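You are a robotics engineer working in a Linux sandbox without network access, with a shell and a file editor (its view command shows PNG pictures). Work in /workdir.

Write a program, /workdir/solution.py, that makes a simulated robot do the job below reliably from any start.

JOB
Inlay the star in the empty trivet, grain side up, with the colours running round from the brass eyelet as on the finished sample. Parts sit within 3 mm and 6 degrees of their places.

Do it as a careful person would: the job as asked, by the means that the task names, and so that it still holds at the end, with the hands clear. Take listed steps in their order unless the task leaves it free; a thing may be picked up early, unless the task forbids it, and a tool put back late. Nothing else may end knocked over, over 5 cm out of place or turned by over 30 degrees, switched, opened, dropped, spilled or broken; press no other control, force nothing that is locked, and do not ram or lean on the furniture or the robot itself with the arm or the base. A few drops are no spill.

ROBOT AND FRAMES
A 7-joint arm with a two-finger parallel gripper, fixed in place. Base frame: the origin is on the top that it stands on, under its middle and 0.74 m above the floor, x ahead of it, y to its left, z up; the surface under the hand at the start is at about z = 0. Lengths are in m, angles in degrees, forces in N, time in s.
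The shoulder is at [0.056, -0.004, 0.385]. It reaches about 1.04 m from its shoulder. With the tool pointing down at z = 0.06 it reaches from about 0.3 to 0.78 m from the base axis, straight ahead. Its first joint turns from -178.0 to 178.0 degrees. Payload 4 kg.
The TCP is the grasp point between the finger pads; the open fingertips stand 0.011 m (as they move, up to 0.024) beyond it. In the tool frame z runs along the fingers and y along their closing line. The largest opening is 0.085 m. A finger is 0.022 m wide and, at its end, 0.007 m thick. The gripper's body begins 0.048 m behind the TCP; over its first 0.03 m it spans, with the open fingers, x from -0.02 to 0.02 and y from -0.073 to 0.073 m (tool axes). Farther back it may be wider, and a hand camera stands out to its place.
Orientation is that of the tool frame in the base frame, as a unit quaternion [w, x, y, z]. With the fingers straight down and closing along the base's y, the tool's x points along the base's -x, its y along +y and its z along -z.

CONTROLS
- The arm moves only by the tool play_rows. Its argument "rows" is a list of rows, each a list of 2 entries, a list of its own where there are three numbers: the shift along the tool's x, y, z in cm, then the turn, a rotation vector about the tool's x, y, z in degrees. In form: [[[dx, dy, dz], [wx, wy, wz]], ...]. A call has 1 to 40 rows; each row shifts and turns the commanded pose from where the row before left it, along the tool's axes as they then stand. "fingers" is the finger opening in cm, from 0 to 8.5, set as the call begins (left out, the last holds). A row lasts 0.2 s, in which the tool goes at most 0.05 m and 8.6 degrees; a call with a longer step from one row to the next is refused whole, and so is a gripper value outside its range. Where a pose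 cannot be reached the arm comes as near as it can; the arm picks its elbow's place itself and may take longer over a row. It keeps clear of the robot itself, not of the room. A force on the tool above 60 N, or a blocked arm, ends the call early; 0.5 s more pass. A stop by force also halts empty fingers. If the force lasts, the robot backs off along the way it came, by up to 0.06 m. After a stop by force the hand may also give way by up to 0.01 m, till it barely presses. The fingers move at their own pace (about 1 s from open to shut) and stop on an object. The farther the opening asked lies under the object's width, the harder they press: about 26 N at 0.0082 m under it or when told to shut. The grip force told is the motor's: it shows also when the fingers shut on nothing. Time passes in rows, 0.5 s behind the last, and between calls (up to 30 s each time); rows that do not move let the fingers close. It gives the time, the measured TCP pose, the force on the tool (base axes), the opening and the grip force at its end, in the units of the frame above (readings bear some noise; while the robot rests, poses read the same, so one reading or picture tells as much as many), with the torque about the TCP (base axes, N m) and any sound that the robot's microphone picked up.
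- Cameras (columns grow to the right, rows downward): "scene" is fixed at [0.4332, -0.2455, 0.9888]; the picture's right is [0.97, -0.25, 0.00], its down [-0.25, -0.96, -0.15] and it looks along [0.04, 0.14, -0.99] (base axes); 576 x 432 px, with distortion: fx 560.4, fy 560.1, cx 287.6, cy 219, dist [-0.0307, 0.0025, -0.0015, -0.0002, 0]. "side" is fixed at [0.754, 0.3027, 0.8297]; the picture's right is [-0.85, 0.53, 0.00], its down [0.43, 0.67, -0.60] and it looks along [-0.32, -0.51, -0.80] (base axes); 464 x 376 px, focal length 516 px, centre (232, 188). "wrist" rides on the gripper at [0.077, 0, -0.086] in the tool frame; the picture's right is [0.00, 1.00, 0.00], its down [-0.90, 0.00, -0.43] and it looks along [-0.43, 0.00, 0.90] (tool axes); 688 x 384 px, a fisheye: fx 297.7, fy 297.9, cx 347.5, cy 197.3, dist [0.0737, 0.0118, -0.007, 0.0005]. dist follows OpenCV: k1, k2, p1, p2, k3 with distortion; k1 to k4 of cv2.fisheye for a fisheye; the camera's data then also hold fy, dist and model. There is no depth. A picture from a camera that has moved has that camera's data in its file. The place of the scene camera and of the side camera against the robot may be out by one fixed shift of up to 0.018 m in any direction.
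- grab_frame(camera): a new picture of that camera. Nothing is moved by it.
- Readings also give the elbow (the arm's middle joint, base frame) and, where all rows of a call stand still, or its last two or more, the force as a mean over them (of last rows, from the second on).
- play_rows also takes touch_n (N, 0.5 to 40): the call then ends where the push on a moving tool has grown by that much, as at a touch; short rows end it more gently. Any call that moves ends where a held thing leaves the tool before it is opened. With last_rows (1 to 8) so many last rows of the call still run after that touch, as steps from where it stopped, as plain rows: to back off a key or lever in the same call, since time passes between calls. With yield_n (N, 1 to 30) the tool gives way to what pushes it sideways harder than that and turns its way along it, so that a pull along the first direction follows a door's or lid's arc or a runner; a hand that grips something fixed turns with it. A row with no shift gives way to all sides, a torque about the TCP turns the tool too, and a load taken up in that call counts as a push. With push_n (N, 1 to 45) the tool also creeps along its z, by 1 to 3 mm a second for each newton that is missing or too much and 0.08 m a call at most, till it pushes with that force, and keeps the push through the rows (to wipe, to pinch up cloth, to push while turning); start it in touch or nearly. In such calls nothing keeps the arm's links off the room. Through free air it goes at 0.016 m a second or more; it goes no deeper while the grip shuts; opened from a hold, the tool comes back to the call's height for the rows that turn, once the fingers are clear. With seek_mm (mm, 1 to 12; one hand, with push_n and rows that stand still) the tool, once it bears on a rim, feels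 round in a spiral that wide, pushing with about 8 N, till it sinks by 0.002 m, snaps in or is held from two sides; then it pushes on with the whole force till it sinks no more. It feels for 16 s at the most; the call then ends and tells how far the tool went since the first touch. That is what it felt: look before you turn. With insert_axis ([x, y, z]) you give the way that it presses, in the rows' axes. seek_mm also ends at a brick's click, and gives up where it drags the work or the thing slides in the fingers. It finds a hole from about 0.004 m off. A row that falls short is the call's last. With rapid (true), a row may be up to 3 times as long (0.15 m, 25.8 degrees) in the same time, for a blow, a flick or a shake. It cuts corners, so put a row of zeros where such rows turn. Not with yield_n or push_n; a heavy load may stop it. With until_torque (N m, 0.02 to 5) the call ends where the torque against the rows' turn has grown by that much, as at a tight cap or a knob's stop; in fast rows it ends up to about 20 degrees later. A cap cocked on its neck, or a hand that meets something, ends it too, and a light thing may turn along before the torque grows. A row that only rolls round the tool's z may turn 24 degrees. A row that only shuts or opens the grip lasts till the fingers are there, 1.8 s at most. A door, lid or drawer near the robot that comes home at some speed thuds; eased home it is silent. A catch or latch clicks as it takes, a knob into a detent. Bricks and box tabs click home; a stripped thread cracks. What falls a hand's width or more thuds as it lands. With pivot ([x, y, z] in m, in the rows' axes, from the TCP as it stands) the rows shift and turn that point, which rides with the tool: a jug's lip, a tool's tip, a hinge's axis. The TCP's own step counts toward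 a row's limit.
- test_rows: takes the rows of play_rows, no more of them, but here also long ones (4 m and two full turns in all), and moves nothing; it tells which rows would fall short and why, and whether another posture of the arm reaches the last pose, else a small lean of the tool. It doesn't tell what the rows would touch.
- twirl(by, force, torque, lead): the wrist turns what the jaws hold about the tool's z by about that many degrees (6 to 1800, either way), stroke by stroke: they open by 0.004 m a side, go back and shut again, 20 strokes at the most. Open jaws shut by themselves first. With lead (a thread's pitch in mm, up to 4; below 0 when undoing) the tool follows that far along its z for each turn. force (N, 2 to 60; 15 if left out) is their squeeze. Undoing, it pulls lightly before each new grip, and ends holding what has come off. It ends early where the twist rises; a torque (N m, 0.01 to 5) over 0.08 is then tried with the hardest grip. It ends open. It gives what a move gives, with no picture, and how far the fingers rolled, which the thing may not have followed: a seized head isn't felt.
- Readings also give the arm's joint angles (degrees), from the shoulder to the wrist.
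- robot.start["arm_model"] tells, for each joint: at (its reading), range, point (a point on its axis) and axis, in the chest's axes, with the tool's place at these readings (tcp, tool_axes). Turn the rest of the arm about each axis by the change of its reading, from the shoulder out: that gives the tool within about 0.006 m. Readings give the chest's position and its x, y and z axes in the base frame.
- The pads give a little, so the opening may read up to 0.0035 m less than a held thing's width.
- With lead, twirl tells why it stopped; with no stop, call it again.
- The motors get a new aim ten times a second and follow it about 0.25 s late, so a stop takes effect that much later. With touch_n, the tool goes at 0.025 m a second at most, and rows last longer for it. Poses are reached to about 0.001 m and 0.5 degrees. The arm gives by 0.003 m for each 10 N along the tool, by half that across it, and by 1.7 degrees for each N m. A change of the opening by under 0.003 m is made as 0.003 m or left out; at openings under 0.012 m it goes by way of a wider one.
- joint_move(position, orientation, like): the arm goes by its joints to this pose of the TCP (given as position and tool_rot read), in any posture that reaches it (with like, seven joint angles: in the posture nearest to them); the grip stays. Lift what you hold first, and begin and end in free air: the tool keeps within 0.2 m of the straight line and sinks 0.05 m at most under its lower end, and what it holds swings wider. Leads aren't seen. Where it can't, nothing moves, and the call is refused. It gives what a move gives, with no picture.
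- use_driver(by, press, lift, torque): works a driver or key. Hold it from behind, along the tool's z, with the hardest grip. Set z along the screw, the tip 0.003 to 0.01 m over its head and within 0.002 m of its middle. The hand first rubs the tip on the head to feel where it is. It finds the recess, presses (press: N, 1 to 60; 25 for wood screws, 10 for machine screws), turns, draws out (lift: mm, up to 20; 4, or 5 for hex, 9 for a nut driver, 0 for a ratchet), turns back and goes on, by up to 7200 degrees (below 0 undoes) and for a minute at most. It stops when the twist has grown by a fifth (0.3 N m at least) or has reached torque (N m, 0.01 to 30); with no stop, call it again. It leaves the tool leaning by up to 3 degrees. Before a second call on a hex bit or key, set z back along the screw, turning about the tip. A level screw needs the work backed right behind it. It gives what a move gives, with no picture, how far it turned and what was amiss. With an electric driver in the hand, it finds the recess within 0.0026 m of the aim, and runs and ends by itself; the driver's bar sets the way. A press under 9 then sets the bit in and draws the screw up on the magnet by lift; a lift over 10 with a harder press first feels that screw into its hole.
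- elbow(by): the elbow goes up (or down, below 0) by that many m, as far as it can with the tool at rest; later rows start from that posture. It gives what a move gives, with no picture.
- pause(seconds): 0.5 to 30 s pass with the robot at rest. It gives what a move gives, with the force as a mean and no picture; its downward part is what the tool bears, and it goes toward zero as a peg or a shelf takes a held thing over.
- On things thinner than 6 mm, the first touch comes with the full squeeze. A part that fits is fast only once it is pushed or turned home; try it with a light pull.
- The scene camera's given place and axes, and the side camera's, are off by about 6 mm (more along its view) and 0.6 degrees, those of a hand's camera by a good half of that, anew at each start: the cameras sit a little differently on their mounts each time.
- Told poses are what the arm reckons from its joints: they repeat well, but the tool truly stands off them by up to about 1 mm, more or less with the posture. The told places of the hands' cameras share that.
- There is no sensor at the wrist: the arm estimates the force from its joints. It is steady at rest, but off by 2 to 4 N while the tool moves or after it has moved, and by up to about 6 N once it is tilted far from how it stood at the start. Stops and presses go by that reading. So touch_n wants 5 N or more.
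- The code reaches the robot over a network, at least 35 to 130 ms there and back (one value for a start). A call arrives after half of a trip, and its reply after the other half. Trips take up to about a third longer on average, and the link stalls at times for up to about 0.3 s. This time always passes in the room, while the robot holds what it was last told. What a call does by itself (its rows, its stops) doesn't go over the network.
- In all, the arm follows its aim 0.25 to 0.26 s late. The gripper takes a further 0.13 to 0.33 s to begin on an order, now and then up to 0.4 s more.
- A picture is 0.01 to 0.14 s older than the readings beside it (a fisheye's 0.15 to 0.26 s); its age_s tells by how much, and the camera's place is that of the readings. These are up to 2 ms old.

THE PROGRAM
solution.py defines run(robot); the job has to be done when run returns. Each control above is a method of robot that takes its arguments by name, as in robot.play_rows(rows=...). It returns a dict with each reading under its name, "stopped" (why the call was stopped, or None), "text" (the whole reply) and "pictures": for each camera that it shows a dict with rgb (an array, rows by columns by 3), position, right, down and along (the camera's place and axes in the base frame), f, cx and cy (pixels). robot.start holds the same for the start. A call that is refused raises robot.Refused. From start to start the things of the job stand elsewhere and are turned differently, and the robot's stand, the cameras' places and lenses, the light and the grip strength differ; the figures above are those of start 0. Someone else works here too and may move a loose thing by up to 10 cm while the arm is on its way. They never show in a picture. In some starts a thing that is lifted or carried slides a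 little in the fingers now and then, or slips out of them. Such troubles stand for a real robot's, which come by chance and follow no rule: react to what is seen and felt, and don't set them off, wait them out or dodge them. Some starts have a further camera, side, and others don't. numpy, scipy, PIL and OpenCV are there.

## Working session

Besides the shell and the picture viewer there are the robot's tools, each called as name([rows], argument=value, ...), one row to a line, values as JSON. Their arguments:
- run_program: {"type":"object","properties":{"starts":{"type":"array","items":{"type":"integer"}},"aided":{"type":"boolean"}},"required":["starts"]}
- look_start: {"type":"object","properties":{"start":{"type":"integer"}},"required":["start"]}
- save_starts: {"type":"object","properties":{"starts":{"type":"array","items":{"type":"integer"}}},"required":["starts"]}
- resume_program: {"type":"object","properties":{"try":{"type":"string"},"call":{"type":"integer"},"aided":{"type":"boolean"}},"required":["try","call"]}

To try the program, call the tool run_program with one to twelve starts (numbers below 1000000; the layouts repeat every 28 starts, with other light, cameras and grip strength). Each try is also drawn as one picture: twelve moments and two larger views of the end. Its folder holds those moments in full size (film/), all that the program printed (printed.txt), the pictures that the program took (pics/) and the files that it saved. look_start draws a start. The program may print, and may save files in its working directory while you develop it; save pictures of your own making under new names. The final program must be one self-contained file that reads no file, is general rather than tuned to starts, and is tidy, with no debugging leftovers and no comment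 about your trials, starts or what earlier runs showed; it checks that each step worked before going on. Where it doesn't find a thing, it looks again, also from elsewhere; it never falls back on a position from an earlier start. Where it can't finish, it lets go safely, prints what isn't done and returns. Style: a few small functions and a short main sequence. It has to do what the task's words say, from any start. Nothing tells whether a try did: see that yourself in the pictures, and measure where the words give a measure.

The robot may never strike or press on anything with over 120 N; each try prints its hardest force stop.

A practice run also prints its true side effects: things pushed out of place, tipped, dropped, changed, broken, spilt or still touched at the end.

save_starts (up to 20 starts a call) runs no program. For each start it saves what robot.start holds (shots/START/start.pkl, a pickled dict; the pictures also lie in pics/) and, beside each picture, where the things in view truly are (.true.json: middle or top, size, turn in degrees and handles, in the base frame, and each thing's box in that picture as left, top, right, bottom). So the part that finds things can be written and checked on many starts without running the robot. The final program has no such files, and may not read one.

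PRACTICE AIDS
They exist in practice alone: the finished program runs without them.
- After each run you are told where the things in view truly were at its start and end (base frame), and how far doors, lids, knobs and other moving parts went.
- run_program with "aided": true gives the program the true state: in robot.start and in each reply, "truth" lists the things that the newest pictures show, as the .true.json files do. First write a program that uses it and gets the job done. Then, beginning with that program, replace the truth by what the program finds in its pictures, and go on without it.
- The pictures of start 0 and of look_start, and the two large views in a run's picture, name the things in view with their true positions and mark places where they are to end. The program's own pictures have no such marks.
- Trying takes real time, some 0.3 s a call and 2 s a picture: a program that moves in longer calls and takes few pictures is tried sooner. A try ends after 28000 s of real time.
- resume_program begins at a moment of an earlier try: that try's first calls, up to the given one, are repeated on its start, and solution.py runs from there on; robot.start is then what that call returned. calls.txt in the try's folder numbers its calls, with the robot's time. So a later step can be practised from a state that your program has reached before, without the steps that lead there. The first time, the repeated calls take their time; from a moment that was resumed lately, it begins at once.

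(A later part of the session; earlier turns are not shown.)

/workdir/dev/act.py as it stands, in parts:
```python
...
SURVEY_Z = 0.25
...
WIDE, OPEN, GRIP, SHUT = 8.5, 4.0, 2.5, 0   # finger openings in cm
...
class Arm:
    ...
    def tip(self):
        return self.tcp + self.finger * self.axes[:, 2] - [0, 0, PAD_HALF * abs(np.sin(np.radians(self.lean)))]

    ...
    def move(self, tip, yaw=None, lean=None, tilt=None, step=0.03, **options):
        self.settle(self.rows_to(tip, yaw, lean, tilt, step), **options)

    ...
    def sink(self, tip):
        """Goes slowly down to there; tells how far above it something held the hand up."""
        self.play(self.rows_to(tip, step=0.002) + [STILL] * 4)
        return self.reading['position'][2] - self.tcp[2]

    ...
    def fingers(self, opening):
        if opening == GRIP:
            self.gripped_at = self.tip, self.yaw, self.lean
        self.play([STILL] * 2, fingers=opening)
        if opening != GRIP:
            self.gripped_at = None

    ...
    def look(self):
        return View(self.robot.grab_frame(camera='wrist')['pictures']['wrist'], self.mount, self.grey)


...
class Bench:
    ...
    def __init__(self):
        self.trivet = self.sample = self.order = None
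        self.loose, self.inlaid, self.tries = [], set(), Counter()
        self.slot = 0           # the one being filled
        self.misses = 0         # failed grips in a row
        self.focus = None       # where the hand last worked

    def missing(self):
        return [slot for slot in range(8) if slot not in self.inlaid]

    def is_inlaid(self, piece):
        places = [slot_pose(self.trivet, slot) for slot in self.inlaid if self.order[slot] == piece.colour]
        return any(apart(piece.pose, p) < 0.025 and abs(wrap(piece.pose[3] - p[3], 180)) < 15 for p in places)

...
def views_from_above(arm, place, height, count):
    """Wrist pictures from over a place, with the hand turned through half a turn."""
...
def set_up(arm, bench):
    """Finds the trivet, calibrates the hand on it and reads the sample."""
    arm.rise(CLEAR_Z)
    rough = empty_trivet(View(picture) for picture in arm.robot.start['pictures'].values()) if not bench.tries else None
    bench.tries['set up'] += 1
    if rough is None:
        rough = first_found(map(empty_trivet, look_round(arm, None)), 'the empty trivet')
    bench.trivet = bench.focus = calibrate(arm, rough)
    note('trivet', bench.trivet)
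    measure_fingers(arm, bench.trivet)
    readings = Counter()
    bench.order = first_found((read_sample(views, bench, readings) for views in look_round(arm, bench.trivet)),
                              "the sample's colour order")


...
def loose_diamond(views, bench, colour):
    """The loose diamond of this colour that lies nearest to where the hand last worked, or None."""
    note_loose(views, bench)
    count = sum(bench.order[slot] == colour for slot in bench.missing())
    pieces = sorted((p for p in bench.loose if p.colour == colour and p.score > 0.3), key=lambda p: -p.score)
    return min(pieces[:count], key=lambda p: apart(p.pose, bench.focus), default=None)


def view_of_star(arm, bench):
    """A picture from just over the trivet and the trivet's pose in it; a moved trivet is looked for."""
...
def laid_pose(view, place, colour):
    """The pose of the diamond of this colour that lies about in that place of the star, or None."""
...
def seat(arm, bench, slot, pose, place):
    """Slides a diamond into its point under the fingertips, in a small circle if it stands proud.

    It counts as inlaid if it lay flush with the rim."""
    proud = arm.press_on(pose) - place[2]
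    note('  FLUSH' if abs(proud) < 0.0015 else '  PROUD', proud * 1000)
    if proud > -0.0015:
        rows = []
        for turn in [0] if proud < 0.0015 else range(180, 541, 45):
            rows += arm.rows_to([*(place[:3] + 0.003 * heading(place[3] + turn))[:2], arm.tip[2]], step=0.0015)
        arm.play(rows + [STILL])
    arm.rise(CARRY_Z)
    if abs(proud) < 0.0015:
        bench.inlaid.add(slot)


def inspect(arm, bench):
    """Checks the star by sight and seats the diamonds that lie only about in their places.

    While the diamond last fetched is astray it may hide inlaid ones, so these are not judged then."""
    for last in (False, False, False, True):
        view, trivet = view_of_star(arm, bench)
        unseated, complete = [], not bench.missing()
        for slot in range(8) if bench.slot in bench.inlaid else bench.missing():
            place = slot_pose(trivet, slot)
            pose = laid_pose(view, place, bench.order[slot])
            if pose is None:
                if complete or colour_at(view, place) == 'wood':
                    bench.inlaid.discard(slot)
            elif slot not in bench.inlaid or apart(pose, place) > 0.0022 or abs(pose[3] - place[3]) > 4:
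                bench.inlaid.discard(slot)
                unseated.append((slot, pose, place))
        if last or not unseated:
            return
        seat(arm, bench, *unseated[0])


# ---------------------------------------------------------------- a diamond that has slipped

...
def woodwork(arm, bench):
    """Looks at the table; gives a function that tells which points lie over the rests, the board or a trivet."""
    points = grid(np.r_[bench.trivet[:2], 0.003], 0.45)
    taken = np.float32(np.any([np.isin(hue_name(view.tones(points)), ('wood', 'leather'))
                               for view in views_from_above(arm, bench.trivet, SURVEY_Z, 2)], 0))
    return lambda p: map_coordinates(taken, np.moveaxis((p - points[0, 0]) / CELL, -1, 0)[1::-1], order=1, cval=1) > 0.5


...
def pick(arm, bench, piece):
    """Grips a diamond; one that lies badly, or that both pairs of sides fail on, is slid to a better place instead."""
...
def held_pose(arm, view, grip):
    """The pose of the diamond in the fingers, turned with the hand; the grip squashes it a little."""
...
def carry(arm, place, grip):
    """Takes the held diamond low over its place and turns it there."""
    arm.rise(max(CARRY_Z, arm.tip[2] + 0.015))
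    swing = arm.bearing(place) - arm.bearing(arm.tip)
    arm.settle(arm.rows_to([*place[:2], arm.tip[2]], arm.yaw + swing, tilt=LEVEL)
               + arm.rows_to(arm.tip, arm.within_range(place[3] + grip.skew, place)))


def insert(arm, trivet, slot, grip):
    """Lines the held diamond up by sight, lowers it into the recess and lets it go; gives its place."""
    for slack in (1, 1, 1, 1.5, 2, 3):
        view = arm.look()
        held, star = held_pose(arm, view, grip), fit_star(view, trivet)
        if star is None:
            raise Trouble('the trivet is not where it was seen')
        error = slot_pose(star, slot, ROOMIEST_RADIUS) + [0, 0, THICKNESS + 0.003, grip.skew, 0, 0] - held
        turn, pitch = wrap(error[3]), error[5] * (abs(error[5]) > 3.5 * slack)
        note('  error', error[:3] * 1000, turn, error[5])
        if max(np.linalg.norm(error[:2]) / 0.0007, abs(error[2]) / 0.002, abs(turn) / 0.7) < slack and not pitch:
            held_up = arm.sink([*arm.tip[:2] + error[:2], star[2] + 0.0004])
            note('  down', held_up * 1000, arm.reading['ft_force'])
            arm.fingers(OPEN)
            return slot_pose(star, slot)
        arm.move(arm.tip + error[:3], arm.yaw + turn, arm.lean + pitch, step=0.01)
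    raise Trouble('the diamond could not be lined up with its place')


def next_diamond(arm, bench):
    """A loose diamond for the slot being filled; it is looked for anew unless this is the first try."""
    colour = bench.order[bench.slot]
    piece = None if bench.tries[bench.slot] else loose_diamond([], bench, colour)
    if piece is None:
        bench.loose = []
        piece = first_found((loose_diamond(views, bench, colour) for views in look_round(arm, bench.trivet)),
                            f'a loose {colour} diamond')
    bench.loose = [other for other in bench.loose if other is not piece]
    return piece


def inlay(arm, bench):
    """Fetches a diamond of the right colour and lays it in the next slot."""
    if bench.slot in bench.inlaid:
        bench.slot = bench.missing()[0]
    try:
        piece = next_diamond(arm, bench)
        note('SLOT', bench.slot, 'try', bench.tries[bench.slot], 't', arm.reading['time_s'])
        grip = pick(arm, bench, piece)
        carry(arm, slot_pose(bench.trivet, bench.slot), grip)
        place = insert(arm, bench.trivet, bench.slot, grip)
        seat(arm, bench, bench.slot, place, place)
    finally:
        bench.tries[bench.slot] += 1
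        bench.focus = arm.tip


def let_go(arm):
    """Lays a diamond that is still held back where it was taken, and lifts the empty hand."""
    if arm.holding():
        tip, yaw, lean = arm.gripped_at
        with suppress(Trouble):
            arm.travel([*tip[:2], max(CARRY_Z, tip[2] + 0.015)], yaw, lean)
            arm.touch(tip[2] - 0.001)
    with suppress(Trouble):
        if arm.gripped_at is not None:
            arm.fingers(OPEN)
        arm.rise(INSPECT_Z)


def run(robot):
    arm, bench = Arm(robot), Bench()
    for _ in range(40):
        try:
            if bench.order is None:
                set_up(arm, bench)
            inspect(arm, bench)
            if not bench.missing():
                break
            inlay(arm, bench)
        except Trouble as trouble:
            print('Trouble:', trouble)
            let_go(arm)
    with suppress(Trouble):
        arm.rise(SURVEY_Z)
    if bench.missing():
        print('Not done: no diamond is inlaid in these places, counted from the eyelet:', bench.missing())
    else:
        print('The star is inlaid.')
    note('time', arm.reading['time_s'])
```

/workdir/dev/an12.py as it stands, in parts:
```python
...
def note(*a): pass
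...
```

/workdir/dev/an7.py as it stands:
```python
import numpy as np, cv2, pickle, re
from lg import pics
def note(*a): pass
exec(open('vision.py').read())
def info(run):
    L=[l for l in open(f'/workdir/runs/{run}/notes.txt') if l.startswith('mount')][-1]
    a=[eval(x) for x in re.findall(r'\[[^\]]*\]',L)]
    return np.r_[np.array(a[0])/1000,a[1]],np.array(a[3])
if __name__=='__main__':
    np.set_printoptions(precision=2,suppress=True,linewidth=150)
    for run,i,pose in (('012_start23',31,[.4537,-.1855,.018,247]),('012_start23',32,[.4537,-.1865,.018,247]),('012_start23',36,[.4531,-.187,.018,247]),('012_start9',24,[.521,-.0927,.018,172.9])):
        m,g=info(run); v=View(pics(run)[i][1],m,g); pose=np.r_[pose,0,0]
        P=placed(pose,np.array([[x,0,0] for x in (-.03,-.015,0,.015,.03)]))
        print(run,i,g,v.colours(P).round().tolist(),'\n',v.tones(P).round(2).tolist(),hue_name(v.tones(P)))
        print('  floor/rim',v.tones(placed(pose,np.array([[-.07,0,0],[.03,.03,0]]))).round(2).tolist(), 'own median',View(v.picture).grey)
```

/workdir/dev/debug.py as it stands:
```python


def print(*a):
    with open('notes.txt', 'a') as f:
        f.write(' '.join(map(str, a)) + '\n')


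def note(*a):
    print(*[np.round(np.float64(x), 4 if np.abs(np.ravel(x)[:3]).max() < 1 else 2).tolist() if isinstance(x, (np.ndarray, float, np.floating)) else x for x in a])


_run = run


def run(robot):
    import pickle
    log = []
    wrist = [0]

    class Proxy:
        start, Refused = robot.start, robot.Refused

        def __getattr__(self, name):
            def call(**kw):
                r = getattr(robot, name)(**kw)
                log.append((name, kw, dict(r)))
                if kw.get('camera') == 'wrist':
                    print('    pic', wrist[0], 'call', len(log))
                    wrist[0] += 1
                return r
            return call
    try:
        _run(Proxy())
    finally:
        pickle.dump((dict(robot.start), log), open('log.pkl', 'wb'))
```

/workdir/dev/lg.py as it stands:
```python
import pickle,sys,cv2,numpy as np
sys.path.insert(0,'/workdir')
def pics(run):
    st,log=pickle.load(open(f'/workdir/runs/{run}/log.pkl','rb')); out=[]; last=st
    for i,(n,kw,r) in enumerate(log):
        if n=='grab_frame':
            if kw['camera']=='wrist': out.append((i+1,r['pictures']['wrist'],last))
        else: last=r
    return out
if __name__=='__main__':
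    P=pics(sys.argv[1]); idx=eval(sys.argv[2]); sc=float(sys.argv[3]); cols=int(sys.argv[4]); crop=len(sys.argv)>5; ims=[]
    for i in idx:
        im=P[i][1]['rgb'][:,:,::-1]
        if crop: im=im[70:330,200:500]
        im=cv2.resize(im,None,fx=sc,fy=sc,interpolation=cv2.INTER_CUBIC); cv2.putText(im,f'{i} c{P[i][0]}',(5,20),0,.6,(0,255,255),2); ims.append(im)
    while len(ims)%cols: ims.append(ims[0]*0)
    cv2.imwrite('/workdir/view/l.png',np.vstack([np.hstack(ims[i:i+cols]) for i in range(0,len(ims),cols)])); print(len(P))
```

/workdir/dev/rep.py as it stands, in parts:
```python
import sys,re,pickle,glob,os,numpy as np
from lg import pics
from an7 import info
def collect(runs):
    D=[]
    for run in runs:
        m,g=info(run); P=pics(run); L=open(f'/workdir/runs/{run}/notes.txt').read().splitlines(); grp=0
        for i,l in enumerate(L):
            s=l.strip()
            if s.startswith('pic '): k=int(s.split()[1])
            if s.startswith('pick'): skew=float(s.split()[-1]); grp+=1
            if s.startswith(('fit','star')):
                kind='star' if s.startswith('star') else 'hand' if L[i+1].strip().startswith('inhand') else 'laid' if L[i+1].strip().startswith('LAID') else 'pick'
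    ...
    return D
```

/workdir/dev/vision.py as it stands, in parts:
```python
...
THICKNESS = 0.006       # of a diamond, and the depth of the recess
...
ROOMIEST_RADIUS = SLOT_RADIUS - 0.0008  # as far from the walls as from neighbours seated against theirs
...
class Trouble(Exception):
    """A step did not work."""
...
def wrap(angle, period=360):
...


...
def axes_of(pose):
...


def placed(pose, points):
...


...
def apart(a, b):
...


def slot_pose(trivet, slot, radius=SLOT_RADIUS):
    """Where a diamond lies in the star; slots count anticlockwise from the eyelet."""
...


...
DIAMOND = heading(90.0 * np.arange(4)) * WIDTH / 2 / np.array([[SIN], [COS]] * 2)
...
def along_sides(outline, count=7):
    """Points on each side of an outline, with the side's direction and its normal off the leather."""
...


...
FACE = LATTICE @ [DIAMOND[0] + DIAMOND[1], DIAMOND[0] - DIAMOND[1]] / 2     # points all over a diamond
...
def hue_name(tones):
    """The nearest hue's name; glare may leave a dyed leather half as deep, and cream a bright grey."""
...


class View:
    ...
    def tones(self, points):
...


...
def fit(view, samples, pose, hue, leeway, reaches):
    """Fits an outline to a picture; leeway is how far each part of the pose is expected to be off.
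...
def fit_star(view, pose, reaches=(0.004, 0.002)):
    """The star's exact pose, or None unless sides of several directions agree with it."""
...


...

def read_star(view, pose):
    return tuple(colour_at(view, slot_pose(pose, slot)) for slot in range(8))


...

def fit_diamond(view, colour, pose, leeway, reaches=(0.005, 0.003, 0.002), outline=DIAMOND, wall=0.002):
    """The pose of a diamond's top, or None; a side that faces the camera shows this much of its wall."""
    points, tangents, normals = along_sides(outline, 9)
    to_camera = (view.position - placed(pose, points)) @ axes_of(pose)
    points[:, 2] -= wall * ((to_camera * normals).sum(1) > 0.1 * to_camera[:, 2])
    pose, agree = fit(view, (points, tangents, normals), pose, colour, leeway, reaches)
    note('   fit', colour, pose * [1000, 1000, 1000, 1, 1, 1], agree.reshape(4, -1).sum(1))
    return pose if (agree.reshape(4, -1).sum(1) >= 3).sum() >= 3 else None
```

View /workdir/view/l.png

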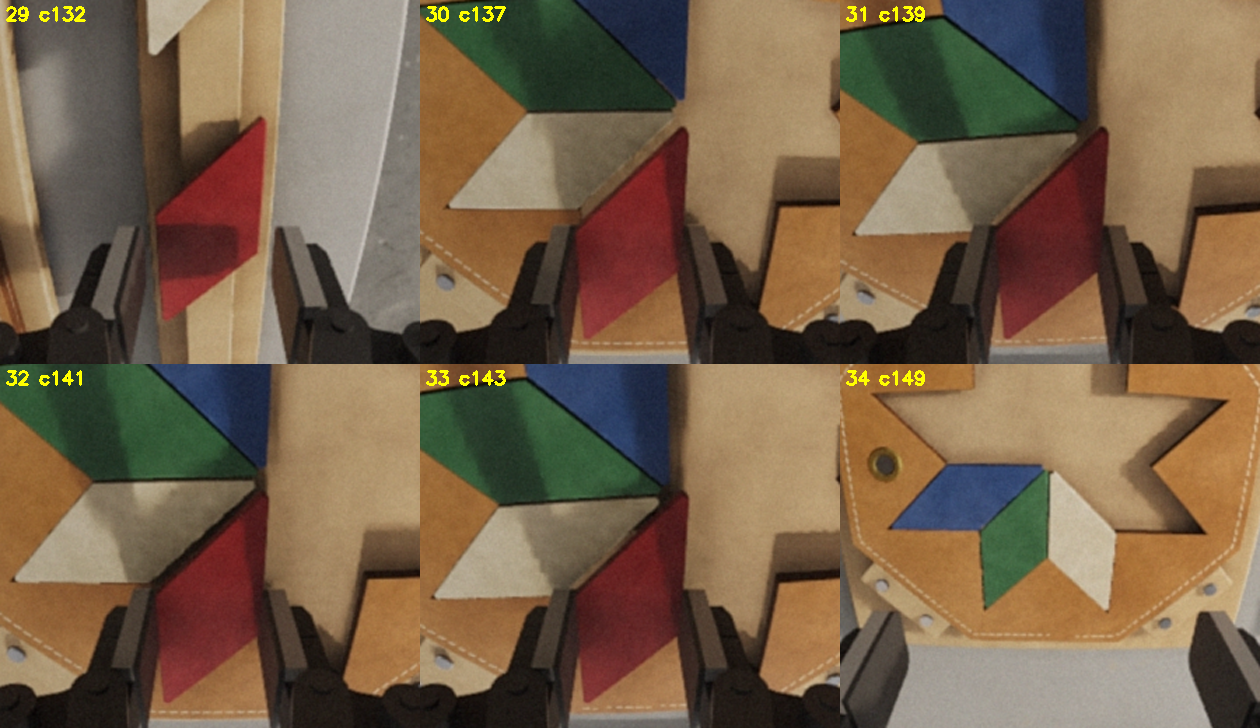

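```bash
cd /workdir/dev; cat an9.py | head -50; cat > ov.py <<'EOF'
import sys,numpy as np,cv2
from rep import collect
def load(f):
    g={'note':lambda *a:None}; exec(open(f).read(),g); return g
def hand_args(G,d):
    narrower=d['last']['finger_gap']/(G['WIDTH']+.0005)
    return G['DIAMOND']@G['axes_of'](G['flat_pose']([0,0,0],d['skew']))*[narrower**-.5,narrower,1]
if __name__=='__main__':
    G=load(sys.argv[3] if len(sys.argv)>3 else 'vision.py'); D=[d for d in collect([sys.argv[1]]) if d['k'] in eval(sys.argv[2]) and d['kind']=='hand']; ims=[]
    from scipy.spatial.transform import Rotation
    for d in D:
        v=G['View'](d['pic'],d['m'],d['g']); w,x,y,z=d['last']['tool_rot']; A=Rotation.from_quat([x,y,z,w]).as_matrix()
        tcp=np.array(d['last']['position']); off=(d['pose'][:3]-tcp)@A*[0,0,1]
        pose=np.r_[tcp+A@off,np.degrees(np.arctan2(-A[0,1],A[1,1])),0,0]; log=[]
        fe=G['find_edges']
        def spy(*a): r=fe(*a); log.append(r); return r
        G['find_edges']=spy
        p=G['fit_diamond'](v,d['colour'],pose,[0.004,0.001,0,2,0,6],(0.007,0.004,0.002),hand_args(G,d)); G['find_edges']=fe
        print(d['k'],None if p is None else np.r_[(p-pose)[:3]@A*1000,(p-pose)[3:]].round(1))
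        s=3; im=cv2.resize(v.rgb[140:330,280:420,::-1],None,fx=s,fy=s,interpolation=cv2.INTER_CUBIC)
        for (px,n,seen),c in zip((log[0],log[-1]),((0,255,255),(255,255,0))):
            for q,ok in zip(px,seen): cv2.circle(im,tuple(np.int32((q-[280,140]+.5)*s)),3,c,-1 if ok else 1)
        ims.append(im)
    cv2.imwrite('/workdir/view/l.png',np.hstack(ims))
EOF
python3 ov.py 015_start25 "[30,31,32]"
```

```text
from rep import *
import cv2
D=collect(['013_start4','013_start9','014_start2','014_start4'])
src=open('vision.py').read()
alt=lambda f:src.replace("peak = fall[:, 8:-8].argmax(1) + 8",f"inner = fall[:, 8:-8]; peak = ((inner >= fall[:, 9:-7]) & (inner >= {f} * inner.max(1, keepdims=True))).argmax(1) + 8")
for name,code in (('max',src),('.5',alt(.5)),('.35',alt(.35)),('.25',alt(.25))):
    N={'note':lambda *a:None}; exec(code,N); globals().update({k:N[k] for k in N if k[0]!='_'})
    first={}; diff=[]; st=[]; laid=[]; pk=[]; fails=0
    for d in D:
        v=View(d['pic'],d['m'],d['g'])
        if d['kind']=='hand':
            w,x,y,z=d['last']['tool_rot']; A=Rotation.from_quat([x,y,z,w]).as_matrix(); t=np.array(d['last']['position'])
            nar=d['last']['finger_gap']/(WIDTH+.0005); ol=DIAMOND@axes_of(flat_pose([0,0,0],d['skew']))*[nar**-.5,nar,1]
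            key=d['run'],d['grp']; p0=flat_pose(d['pose'][:3],d['pose'][3])
            if key in first: p0[:2]=(t+A@first[key][0])[:2]
            p=fit_diamond(v,d['colour'],p0,[0.004, 0.001, 0, 2, 0, 6], (0.007, 0.004, 0.002), ol)
            if p is None: fails+=1; continue
            rel=(p[:3]-t)@A; pit=p[5]-np.degrees(np.arcsin(A[2,0]))
            if key not in first: first[key]=rel,pit,0
            elif first[key][2]==0: diff.append([*(rel-first[key][0])[:2]*1000,pit-first[key][1]]); first[key]=(*first[key][:2],1)
        elif d['kind']=='star':
            p=fit_star(v,d['pose'])
            if p is not None: st.append((p-d['pose'])[:4]*[1000,1000,1000,1])
            else: fails+=100
        elif d['kind']=='pick' and d['k']%2:
            p=fit_diamond(v,d['colour'],d['pose'],[0.004, 0.004, 0.004, 4, 3, 3])
            if p is not None: pk.append(np.r_[(p-d['pose'])[:4]*[1000,1000,1000,1]])
            else: fails+=10000
    diff=np.abs(diff); r=lambda a:np.round(a,2).tolist()
    print(name,'fails',fails,'hand n',len(diff),'med',r(np.median(diff,0)),'p80',r(np.percentile(diff,80,0)),'max',r(diff.max(0)),'pitch0',r(np.percentile([f[1] for f in first.values()],[10,50,90])),'| star',r(np.mean(st,0)),r(np.std(st,0)),'| pick',r(np.mean(pk,0)),r(np.std(pk,0)))
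30 [-2.  -3.   0.   4.7  0.   9.6]
31 [ 1.2 -1.  -0.2  0.6  0.  -5.4]
32 [-2.1 -2.7  0.1  4.1  0.   4.7]
```

View /workdir/view/l.png

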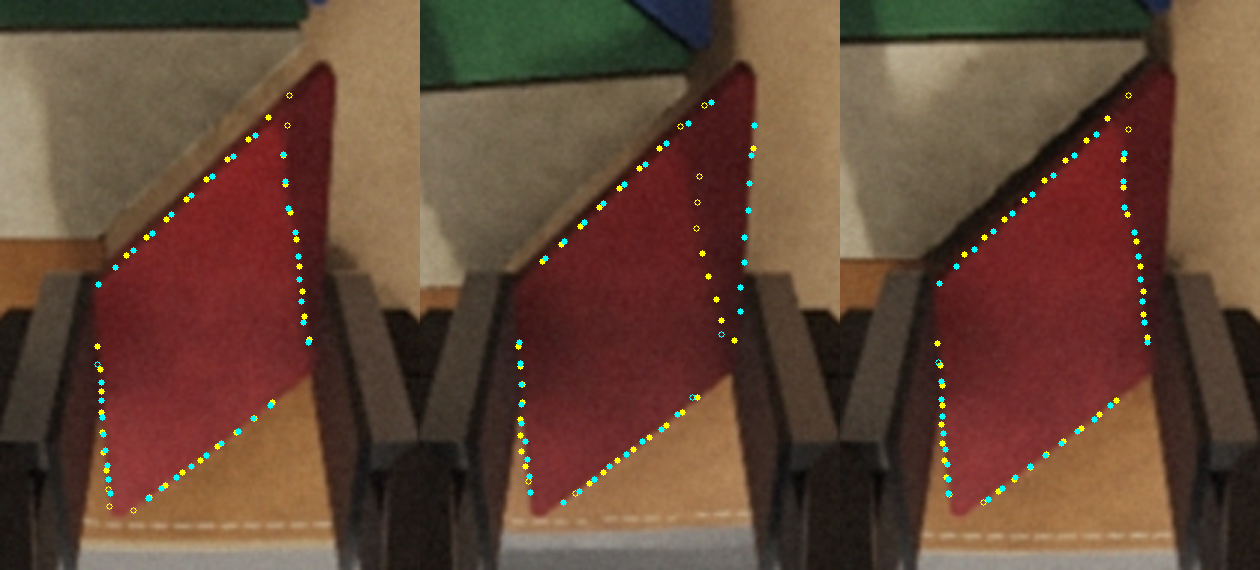

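```bash
cd /workdir/dev; sed -i 's/01\[2-9\]/01[3-9]/' ev.py; time timeout 570 python3 ev.py base w wd w2 wd2 2>&1 | tail -20
```

```text
== base none {'pick': 0, 'star': 0, 'hand': 0, 'laid': 0} agree {'pick': (np.float64(35.3), 33), 'star': (np.float64(80.5), 51), 'hand': (np.float64(31.2), 25), 'laid': (np.float64(33.6), 27)}
 hand y,turn [[0.34, 0.81, 2.36], [0.3, 0.73, 4.48]] dx,dpitch [[0.19, 0.87, 2.86], [0.5, 2.22, 5.24]] pitch [-1.93, 1.0, 4.09] 6 ['15s25:30r', '15s25:32r', '15s25:39r', '15s25:41r', '15s25:42r', '15s7:18g']
 pick xyz [[0.39, 0.91, 1.51], [0.32, 0.87, 1.49], [0.83, 2.56, 4.47]] dz 0.33 star [0.0, 0.0, -0.0, 0.0] [0.01, 0.01, 0.02, 0.01] laid [0.17, 0.08, 0.47]
== w none {'pick': 0, 'star': 0, 'hand': 0, 'laid': 0} agree {'pick': (np.float64(34.7), 29), 'star': (np.float64(80.5), 51), 'hand': (np.float64(31.5), 26), 'laid': (np.float64(29.8), 23)}
 hand y,turn [[0.34, 0.75, 0.97], [0.32, 0.74, 1.31]] dx,dpitch [[0.22, 0.78, 1.44], [0.57, 1.85, 2.96]] pitch [-2.01, 0.75, 3.8] 2 ['15s25:66r', '15s7:18g']
 pick xyz [[0.43, 1.12, 4.61], [0.31, 0.94, 1.97], [0.78, 2.78, 6.77]] dz 0.49 star [0.0, 0.0, -0.0, 0.0] [0.01, 0.01, 0.02, 0.01] laid [1.44, 1.45, 1.62]
== wd none {'pick': 1, 'star': 4, 'hand': 2, 'laid': 2} agree {'pick': (np.float64(33.7), 26), 'star': (np.float64(56.2), 33), 'hand': (np.float64(30.4), 25), 'laid': (np.float64(29.0), 21)}
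 hand y,turn [[0.34, 0.68, 0.98], [0.31, 0.76, 1.34]] dx,dpitch [[0.21, 0.75, 1.19], [0.6, 1.89, 2.96]] pitch [-2.42, 0.63, 3.65] 2 ['15s10:30c', '15s7:18g']
 pick xyz [[0.43, 1.34, 2.59], [0.31, 0.96, 2.01], [0.98, 3.88, 8.08]] dz 0.58 star [-0.0, -0.0, -0.06, 0.01] [0.15, 0.13, 0.66, 0.08] laid [1.53, 1.45, 1.53]
== w2 none {'pick': 0, 'star': 0, 'hand': 0, 'laid': 0} agree {'pick': (np.float64(34.7), 30), 'star': (np.float64(80.5), 51), 'hand': (np.float64(31.6), 27), 'laid': (np.float64(29.9), 23)}
 hand y,turn [[0.34, 0.77, 0.95], [0.33, 0.75, 1.33]] dx,dpitch [[0.21, 0.78, 1.42], [0.54, 1.82, 2.9]] pitch [-2.0, 0.81, 3.84] 2 ['15s25:66r', '15s7:18g']
 pick xyz [[0.43, 1.0, 4.67], [0.31, 0.88, 2.02], [0.78, 2.77, 6.69]] dz 0.49 star [0.0, 0.0, -0.0, 0.0] [0.01, 0.01, 0.02, 0.01] laid [1.26, 1.27, 1.62]
== wd2 none {'pick': 1, 'star': 4, 'hand': 0, 'laid': 1} agree {'pick': (np.float64(33.8), 27), 'star': (np.float64(56.2), 33), 'hand': (np.float64(30.9), 26), 'laid': (np.float64(29.2), 22)}
 hand y,turn [[0.34, 0.69, 0.94], [0.31, 0.75, 1.33]] dx,dpitch [[0.21, 0.78, 1.18], [0.56, 1.79, 2.62]] pitch [-1.97, 0.74, 3.73] 1 ['15s7:18g']
 pick xyz [[0.43, 1.32, 3.3], [0.3, 0.97, 2.02], [0.98, 3.91, 8.07]] dz 0.56 star [-0.0, -0.0, -0.06, 0.01] [0.15, 0.13, 0.66, 0.08] laid [1.44, 1.45, 1.63]
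real	0m53.870s
user	1m37.649s
sys	0m1.720s
```

```bash
cd /workdir/dev; cat >> variants.py <<'EOF'
V['b2']=two(src)
V['m']=sub(src,"'red': (1, -1, 0), 'green': (-1, 1, 0)","'red': (1, -1.25, 0), 'green': (-0.8, 1, -0.2)")
V['m2']=two(V['m'])
V['r']=sub(src,"'red': (1, -1, 0)","'red': (1, -1.3, 0)")
V['r2']=two(V['r'])
EOF
sed -i 's/round(np.mean(v),1)/round(float(np.mean(v)),1)/' ev.py; time timeout 570 python3 ev.py b2 m m2 r2 2>&1 | tail -20
```

```text
== b2 none {'pick': 0, 'star': 0, 'hand': 0, 'laid': 0} agree {'pick': (35.4, 33), 'star': (80.5, 51), 'hand': (31.6, 27), 'laid': (33.6, 27)}
 hand y,turn [[0.34, 0.74, 0.96], [0.31, 0.66, 0.84]] dx,dpitch [[0.2, 0.78, 1.35], [0.46, 1.71, 2.62]] pitch [-1.93, 1.1, 3.88] 1 ['15s7:18g']
 pick xyz [[0.39, 0.91, 1.65], [0.32, 0.87, 1.49], [0.83, 2.51, 4.45]] dz 0.33 star [0.0, 0.0, -0.0, 0.0] [0.01, 0.01, 0.02, 0.01] laid [1.26, 0.66, 0.51]
== m none {'pick': 0, 'star': 0, 'hand': 1, 'laid': 0} agree {'pick': (35.4, 33), 'star': (80.5, 51), 'hand': (31.7, 26), 'laid': (32.5, 26)}
 hand y,turn [[0.34, 0.8, 1.26], [0.29, 0.71, 1.03]] dx,dpitch [[0.2, 1.11, 2.85], [0.51, 2.23, 4.42]] pitch [-1.94, 0.98, 4.0] 4 ['15s25:30r', '15s25:32r', '15s25:41r', '15s7:18g']
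 pick xyz [[0.43, 0.96, 1.22], [0.32, 0.95, 1.48], [0.7, 2.6, 4.4]] dz 0.34 star [0.0, 0.0, -0.0, 0.0] [0.01, 0.01, 0.02, 0.01] laid [0.46, 0.7, 0.98]
== m2 none {'pick': 0, 'star': 0, 'hand': 0, 'laid': 0} agree {'pick': (35.4, 33), 'star': (80.5, 51), 'hand': (32.0, 27), 'laid': (32.6, 27)}
 hand y,turn [[0.35, 0.74, 0.93], [0.29, 0.67, 0.84]] dx,dpitch [[0.18, 0.67, 1.19], [0.47, 1.39, 2.62]] pitch [-1.93, 1.04, 3.96] 1 ['15s7:18g']
 pick xyz [[0.43, 1.01, 1.65], [0.32, 0.95, 1.48], [0.71, 2.57, 4.3]] dz 0.34 star [0.0, 0.0, -0.0, 0.0] [0.01, 0.01, 0.02, 0.01] laid [1.23, 0.82, 1.01]
== r2 none {'pick': 0, 'star': 0, 'hand': 0, 'laid': 0} agree {'pick': (35.4, 33), 'star': (80.5, 51), 'hand': (32.1, 27), 'laid': (32.5, 26)}
 hand y,turn [[0.34, 0.74, 0.96], [0.29, 0.67, 0.85]] dx,dpitch [[0.2, 0.77, 1.42], [0.5, 1.53, 2.89]] pitch [-1.93, 0.99, 3.88] 1 ['15s7:18g']
 pick xyz [[0.44, 1.03, 1.66], [0.32, 0.91, 1.56], [0.76, 2.57, 4.9]] dz 0.36 star [0.0, 0.0, -0.0, 0.0] [0.01, 0.01, 0.02, 0.01] laid [1.26, 0.89, 1.05]
real	0m45.786s
user	1m22.843s
sys	0m1.686s
```

```bash
cd /workdir/dev; python3 - <<'EOF'
v=open('vision.py').read()
old=v[v.index("def fit_diamond("):]
new='''def fit_diamond(view, colour, pose, leeway, reaches=(0.005, 0.003, 0.002), outline=DIAMOND, wall=0.002):
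    """The pose of a diamond's top, or None; a side that faces the camera shows this much of its wall.

    A wide search may catch on a shadow's edge, so a narrow one is tried too."""
    points, tangents, normals = along_sides(outline, 9)
    to_camera = (view.position - placed(pose, points)) @ axes_of(pose)
    points[:, 2] -= wall * ((to_camera * normals).sum(1) > 0.1 * to_camera[:, 2])
    fits = [fit(view, (points, tangents, normals), pose, colour, leeway, r) for r in (reaches, (0.0025, 0.002))]
    pose, agree = max(fits, key=lambda result: result[1].sum())
    note('   fit', colour, pose * [1000, 1000, 1000, 1, 1, 1], agree.reshape(4, -1).sum(1))
    return pose if (agree.reshape(4, -1).sum(1) >= 3).sum() >= 3 else None
'''
open('vision.py','w').write(v.replace(old,new))
EOF
cat > variants.py <<'EOF'
src=open('vision.py').read()
def sub(s,a,b):
    assert a in s,a
    return s.replace(a,b)
V={'base':src}
EOF
python3 ev.py base; python3 ov.py 015_start7 "[17,18,19]"; grep -A3 "pic 1[789] " ../runs/015_start7/notes.txt | grep -v star | cut -c1-120
```

```text
== base none {'pick': 0, 'star': 0, 'hand': 0, 'laid': 0} agree {'pick': (35.4, 33), 'star': (80.5, 51), 'hand': (31.6, 27), 'laid': (33.6, 27)}
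 hand y,turn [[0.34, 0.74, 0.96], [0.31, 0.66, 0.85]] dx,dpitch [[0.19, 0.77, 1.35], [0.46, 1.63, 2.62]] pitch [-1.93, 1.1, 3.91] 1 ['15s7:18g']
 pick xyz [[0.39, 0.91, 1.65], [0.32, 0.87, 1.49], [0.83, 2.51, 4.47]] dz 0.33 star [0.0, 0.0, -0.0, 0.0] [0.01, 0.01, 0.02, 0.01] laid [0.17, 0.11, 0.5]
18 [-0.7  1.2 -0.   0.2  0.   0.9]
19 [-0.5  0.8 -0.   0.8  0.  -0.5]
    pic 17 call 70
   fit green [662.7, -31.54, 18.58, 112.83, -2.03, -0.35] [9.0, 9.0, 9.0, 9.0]
  top 0.0186 tilt [-2.03, -0.35] held up 0.0999 gap 0.0321 23.9 j [27.6, -33.1, -65.8]
   err [1.28, -0.24, -0.82] j [-0.5, 1.2, 16.9]
    pic 18 call 75
   fit green [465.18, -129.03, 35.07, 180.5, 0.0, 0.9] [6.0, 9.0, 9.0, 9.0]
  inhand [-1.07, 1.23, 0.0] [0.0932, 0.0, 0.9047]
--
    pic 19 call 77
   fit green [464.63, -126.28, 26.27, 181.16, 0.0, -0.52] [6.0, 9.0, 8.0, 9.0]
  inhand [-0.9088, 0.7732, 0.0] [0.842, 0.0, -0.5185]
```

View /workdir/view/l.png

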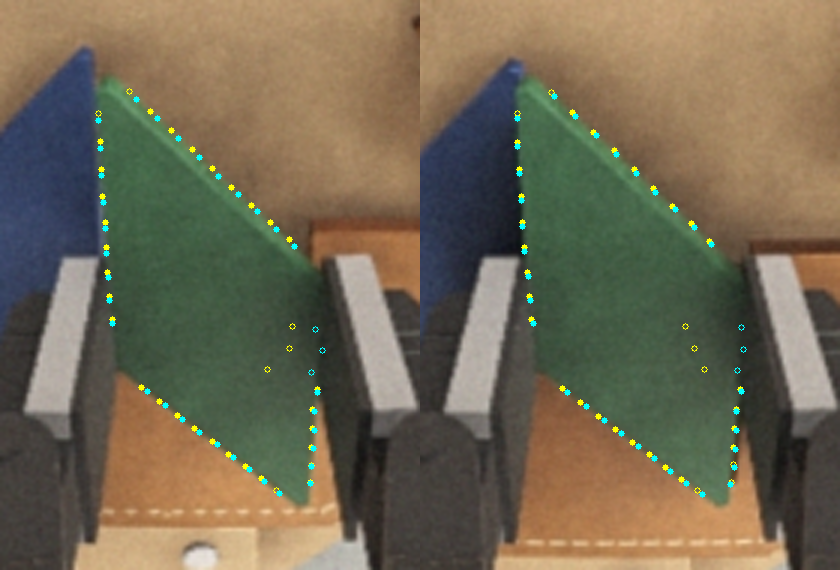

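```bash
cd /workdir/dev; python3 - <<'EOF'
a=open('act.py').read()
def cut(a,start,end,new):
    i=a.index(start); j=a.index(end,i); return a[:i]+new+a[j:]
def sub(a,x,y):
    assert x in a,x
    return a.replace(x,y)
a=cut(a,"def inspect(arm, bench):","# ---------------------------------------------------------------- a diamond that has slipped",'''def inspect(arm, bench):
    """Checks the star by sight and seats the diamonds that lie only about in their places.

    A stray diamond may hide inlaid ones, so while there is one these are doubted only where the floor shows."""
    for last in (False, False, False, True):
        view, trivet = view_of_star(arm, bench)
        unseated, stray = [], any(bench.tries[slot] for slot in bench.missing())
        for slot in range(8):
            place = slot_pose(trivet, slot)
            if stray and slot in bench.inlaid and woody(view, placed(place, 0.85 * FACE)).mean() < 0.1:
                continue
            pose = laid_pose(view, place, bench.order[slot])
            if pose is None or apart(pose, place) > 0.0022 or abs(pose[3] - place[3]) > 4:
                bench.inlaid.discard(slot)
            if pose is not None and slot not in bench.inlaid:
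                unseated.append((slot, pose, place))
        if last or not unseated:
            return
        seat(arm, bench, *unseated[0])


''')
a=sub(a,'''    taken = np.float32(np.any([np.isin(hue_name(view.tones(points)), ('wood', 'leather'))
                               for view in views_from_above(arm, bench.trivet, SURVEY_Z, 2)], 0))
''','''    taken = np.float32(np.any([woody(view, points) for view in views_from_above(arm, bench.trivet, SURVEY_Z, 2)], 0))
''')
a=sub(a,"    if proud > -0.0015:\n","    if -0.0015 < proud < THICKNESS + 0.002:\n")
a=cut(a,"def insert(arm, trivet, slot, grip):","def next_diamond(",'''def line_up(arm, trivet, slot, grip):
    """Brings the held diamond by sight to just over its place; gives the star's pose and the shift still wanted."""
    for slack in (1, 1, 1, 1.5, 2, 3):
        view = arm.look()
        held, star = held_pose(arm, view, grip), fit_star(view, trivet)
        if star is None:
            raise Trouble('the trivet is not where it was seen')
        error = slot_pose(star, slot, ROOMIEST_RADIUS) + [0, 0, THICKNESS + 0.003, grip.skew, 0, 0] - held
        turn, pitch = wrap(error[3]), error[5] * (abs(error[5]) > 3.5 * slack)
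        note('  error', error[:3] * 1000, turn, error[5])
        if max(np.linalg.norm(error[:2]) / 0.0007, abs(error[2]) / 0.002, abs(turn) / 0.7) < slack and not pitch:
            return star, error[:2]
        arm.move(arm.tip + error[:3], arm.yaw + turn, arm.lean + pitch, step=0.01)
        if arm.reading['ft_force'][2] > 10:
            raise Trouble("something lies in the diamond's way")
    raise Trouble('the diamond could not be lined up with its place')


def insert(arm, trivet, slot, grip):
    """Lowers the held diamond into the recess and lets it go; gives its place."""
    star, shift = line_up(arm, trivet, slot, grip)
    held_up = arm.sink([*arm.tip[:2] + shift, star[2] + 0.0004])
    note('  down', held_up * 1000, arm.reading['ft_force'])
    if held_up > 0.0035:
        raise Trouble("something lies in the diamond's place")
    arm.fingers(OPEN)
    return slot_pose(star, slot)


''')
a=cut(a,"def inlay(arm, bench):","def let_go(",'''def inlay(arm, bench):
    """Fetches a diamond of the right colour and lays it in the slot being filled."""
    try:
        piece = next_diamond(arm, bench)
        note('SLOT', bench.slot, 'try', bench.tries[bench.slot], 't', arm.reading['time_s'])
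        grip = pick(arm, bench, piece)
        carry(arm, slot_pose(bench.trivet, bench.slot), grip)
        place = insert(arm, bench.trivet, bench.slot, grip)
        seat(arm, bench, bench.slot, place, place)
    finally:
        bench.tries[bench.slot] += 1


''')
a=sub(a,'''            if not bench.missing():
                break
''','''            bench.slot = bench.next_slot()
            if bench.slot is None:
                break
''')
a=sub(a,"for _ in range(40):","for _ in range(60):")
a=sub(a,'''        self.focus = None       # where the hand last worked
''','')
a=sub(a,"bench.trivet = bench.focus = calibrate","bench.trivet = calibrate")
a=sub(a,"lies nearest to where the hand last worked, or None","lies nearest to the trivet, or None")
a=sub(a,"apart(p.pose, bench.focus)","apart(p.pose, bench.trivet)")
a=sub(a,'''    def is_inlaid(self, piece):''','''    def next_slot(self):
        """The slot to fill next, first one whose diamond has gone astray; None if none is left to try."""
        slots = [slot for slot in self.missing() if self.tries[slot] < 14]
        return min(slots, key=lambda slot: (not self.tries[slot], self.tries[slot]), default=None)

    def is_inlaid(self, piece):''')
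open('act.py','w').write(a)
v=open('vision.py').read()
v=sub(v,'''def read_star(view, pose):''','''def woody(view, points):
    """Which points show wood or undyed leather."""
    return np.isin(hue_name(view.tones(points)), ('wood', 'leather'))


def read_star(view, pose):''')
open('vision.py','w').write(v)
EOF
cat > build.sh <<'EOF'
cd /workdir; cat dev/vision.py dev/act.py $1 dev/debug.py > solution.py
python3 -c "import solution"
EOF
sh build.sh; grep -c focus ../solution.py
```

```text
0
```

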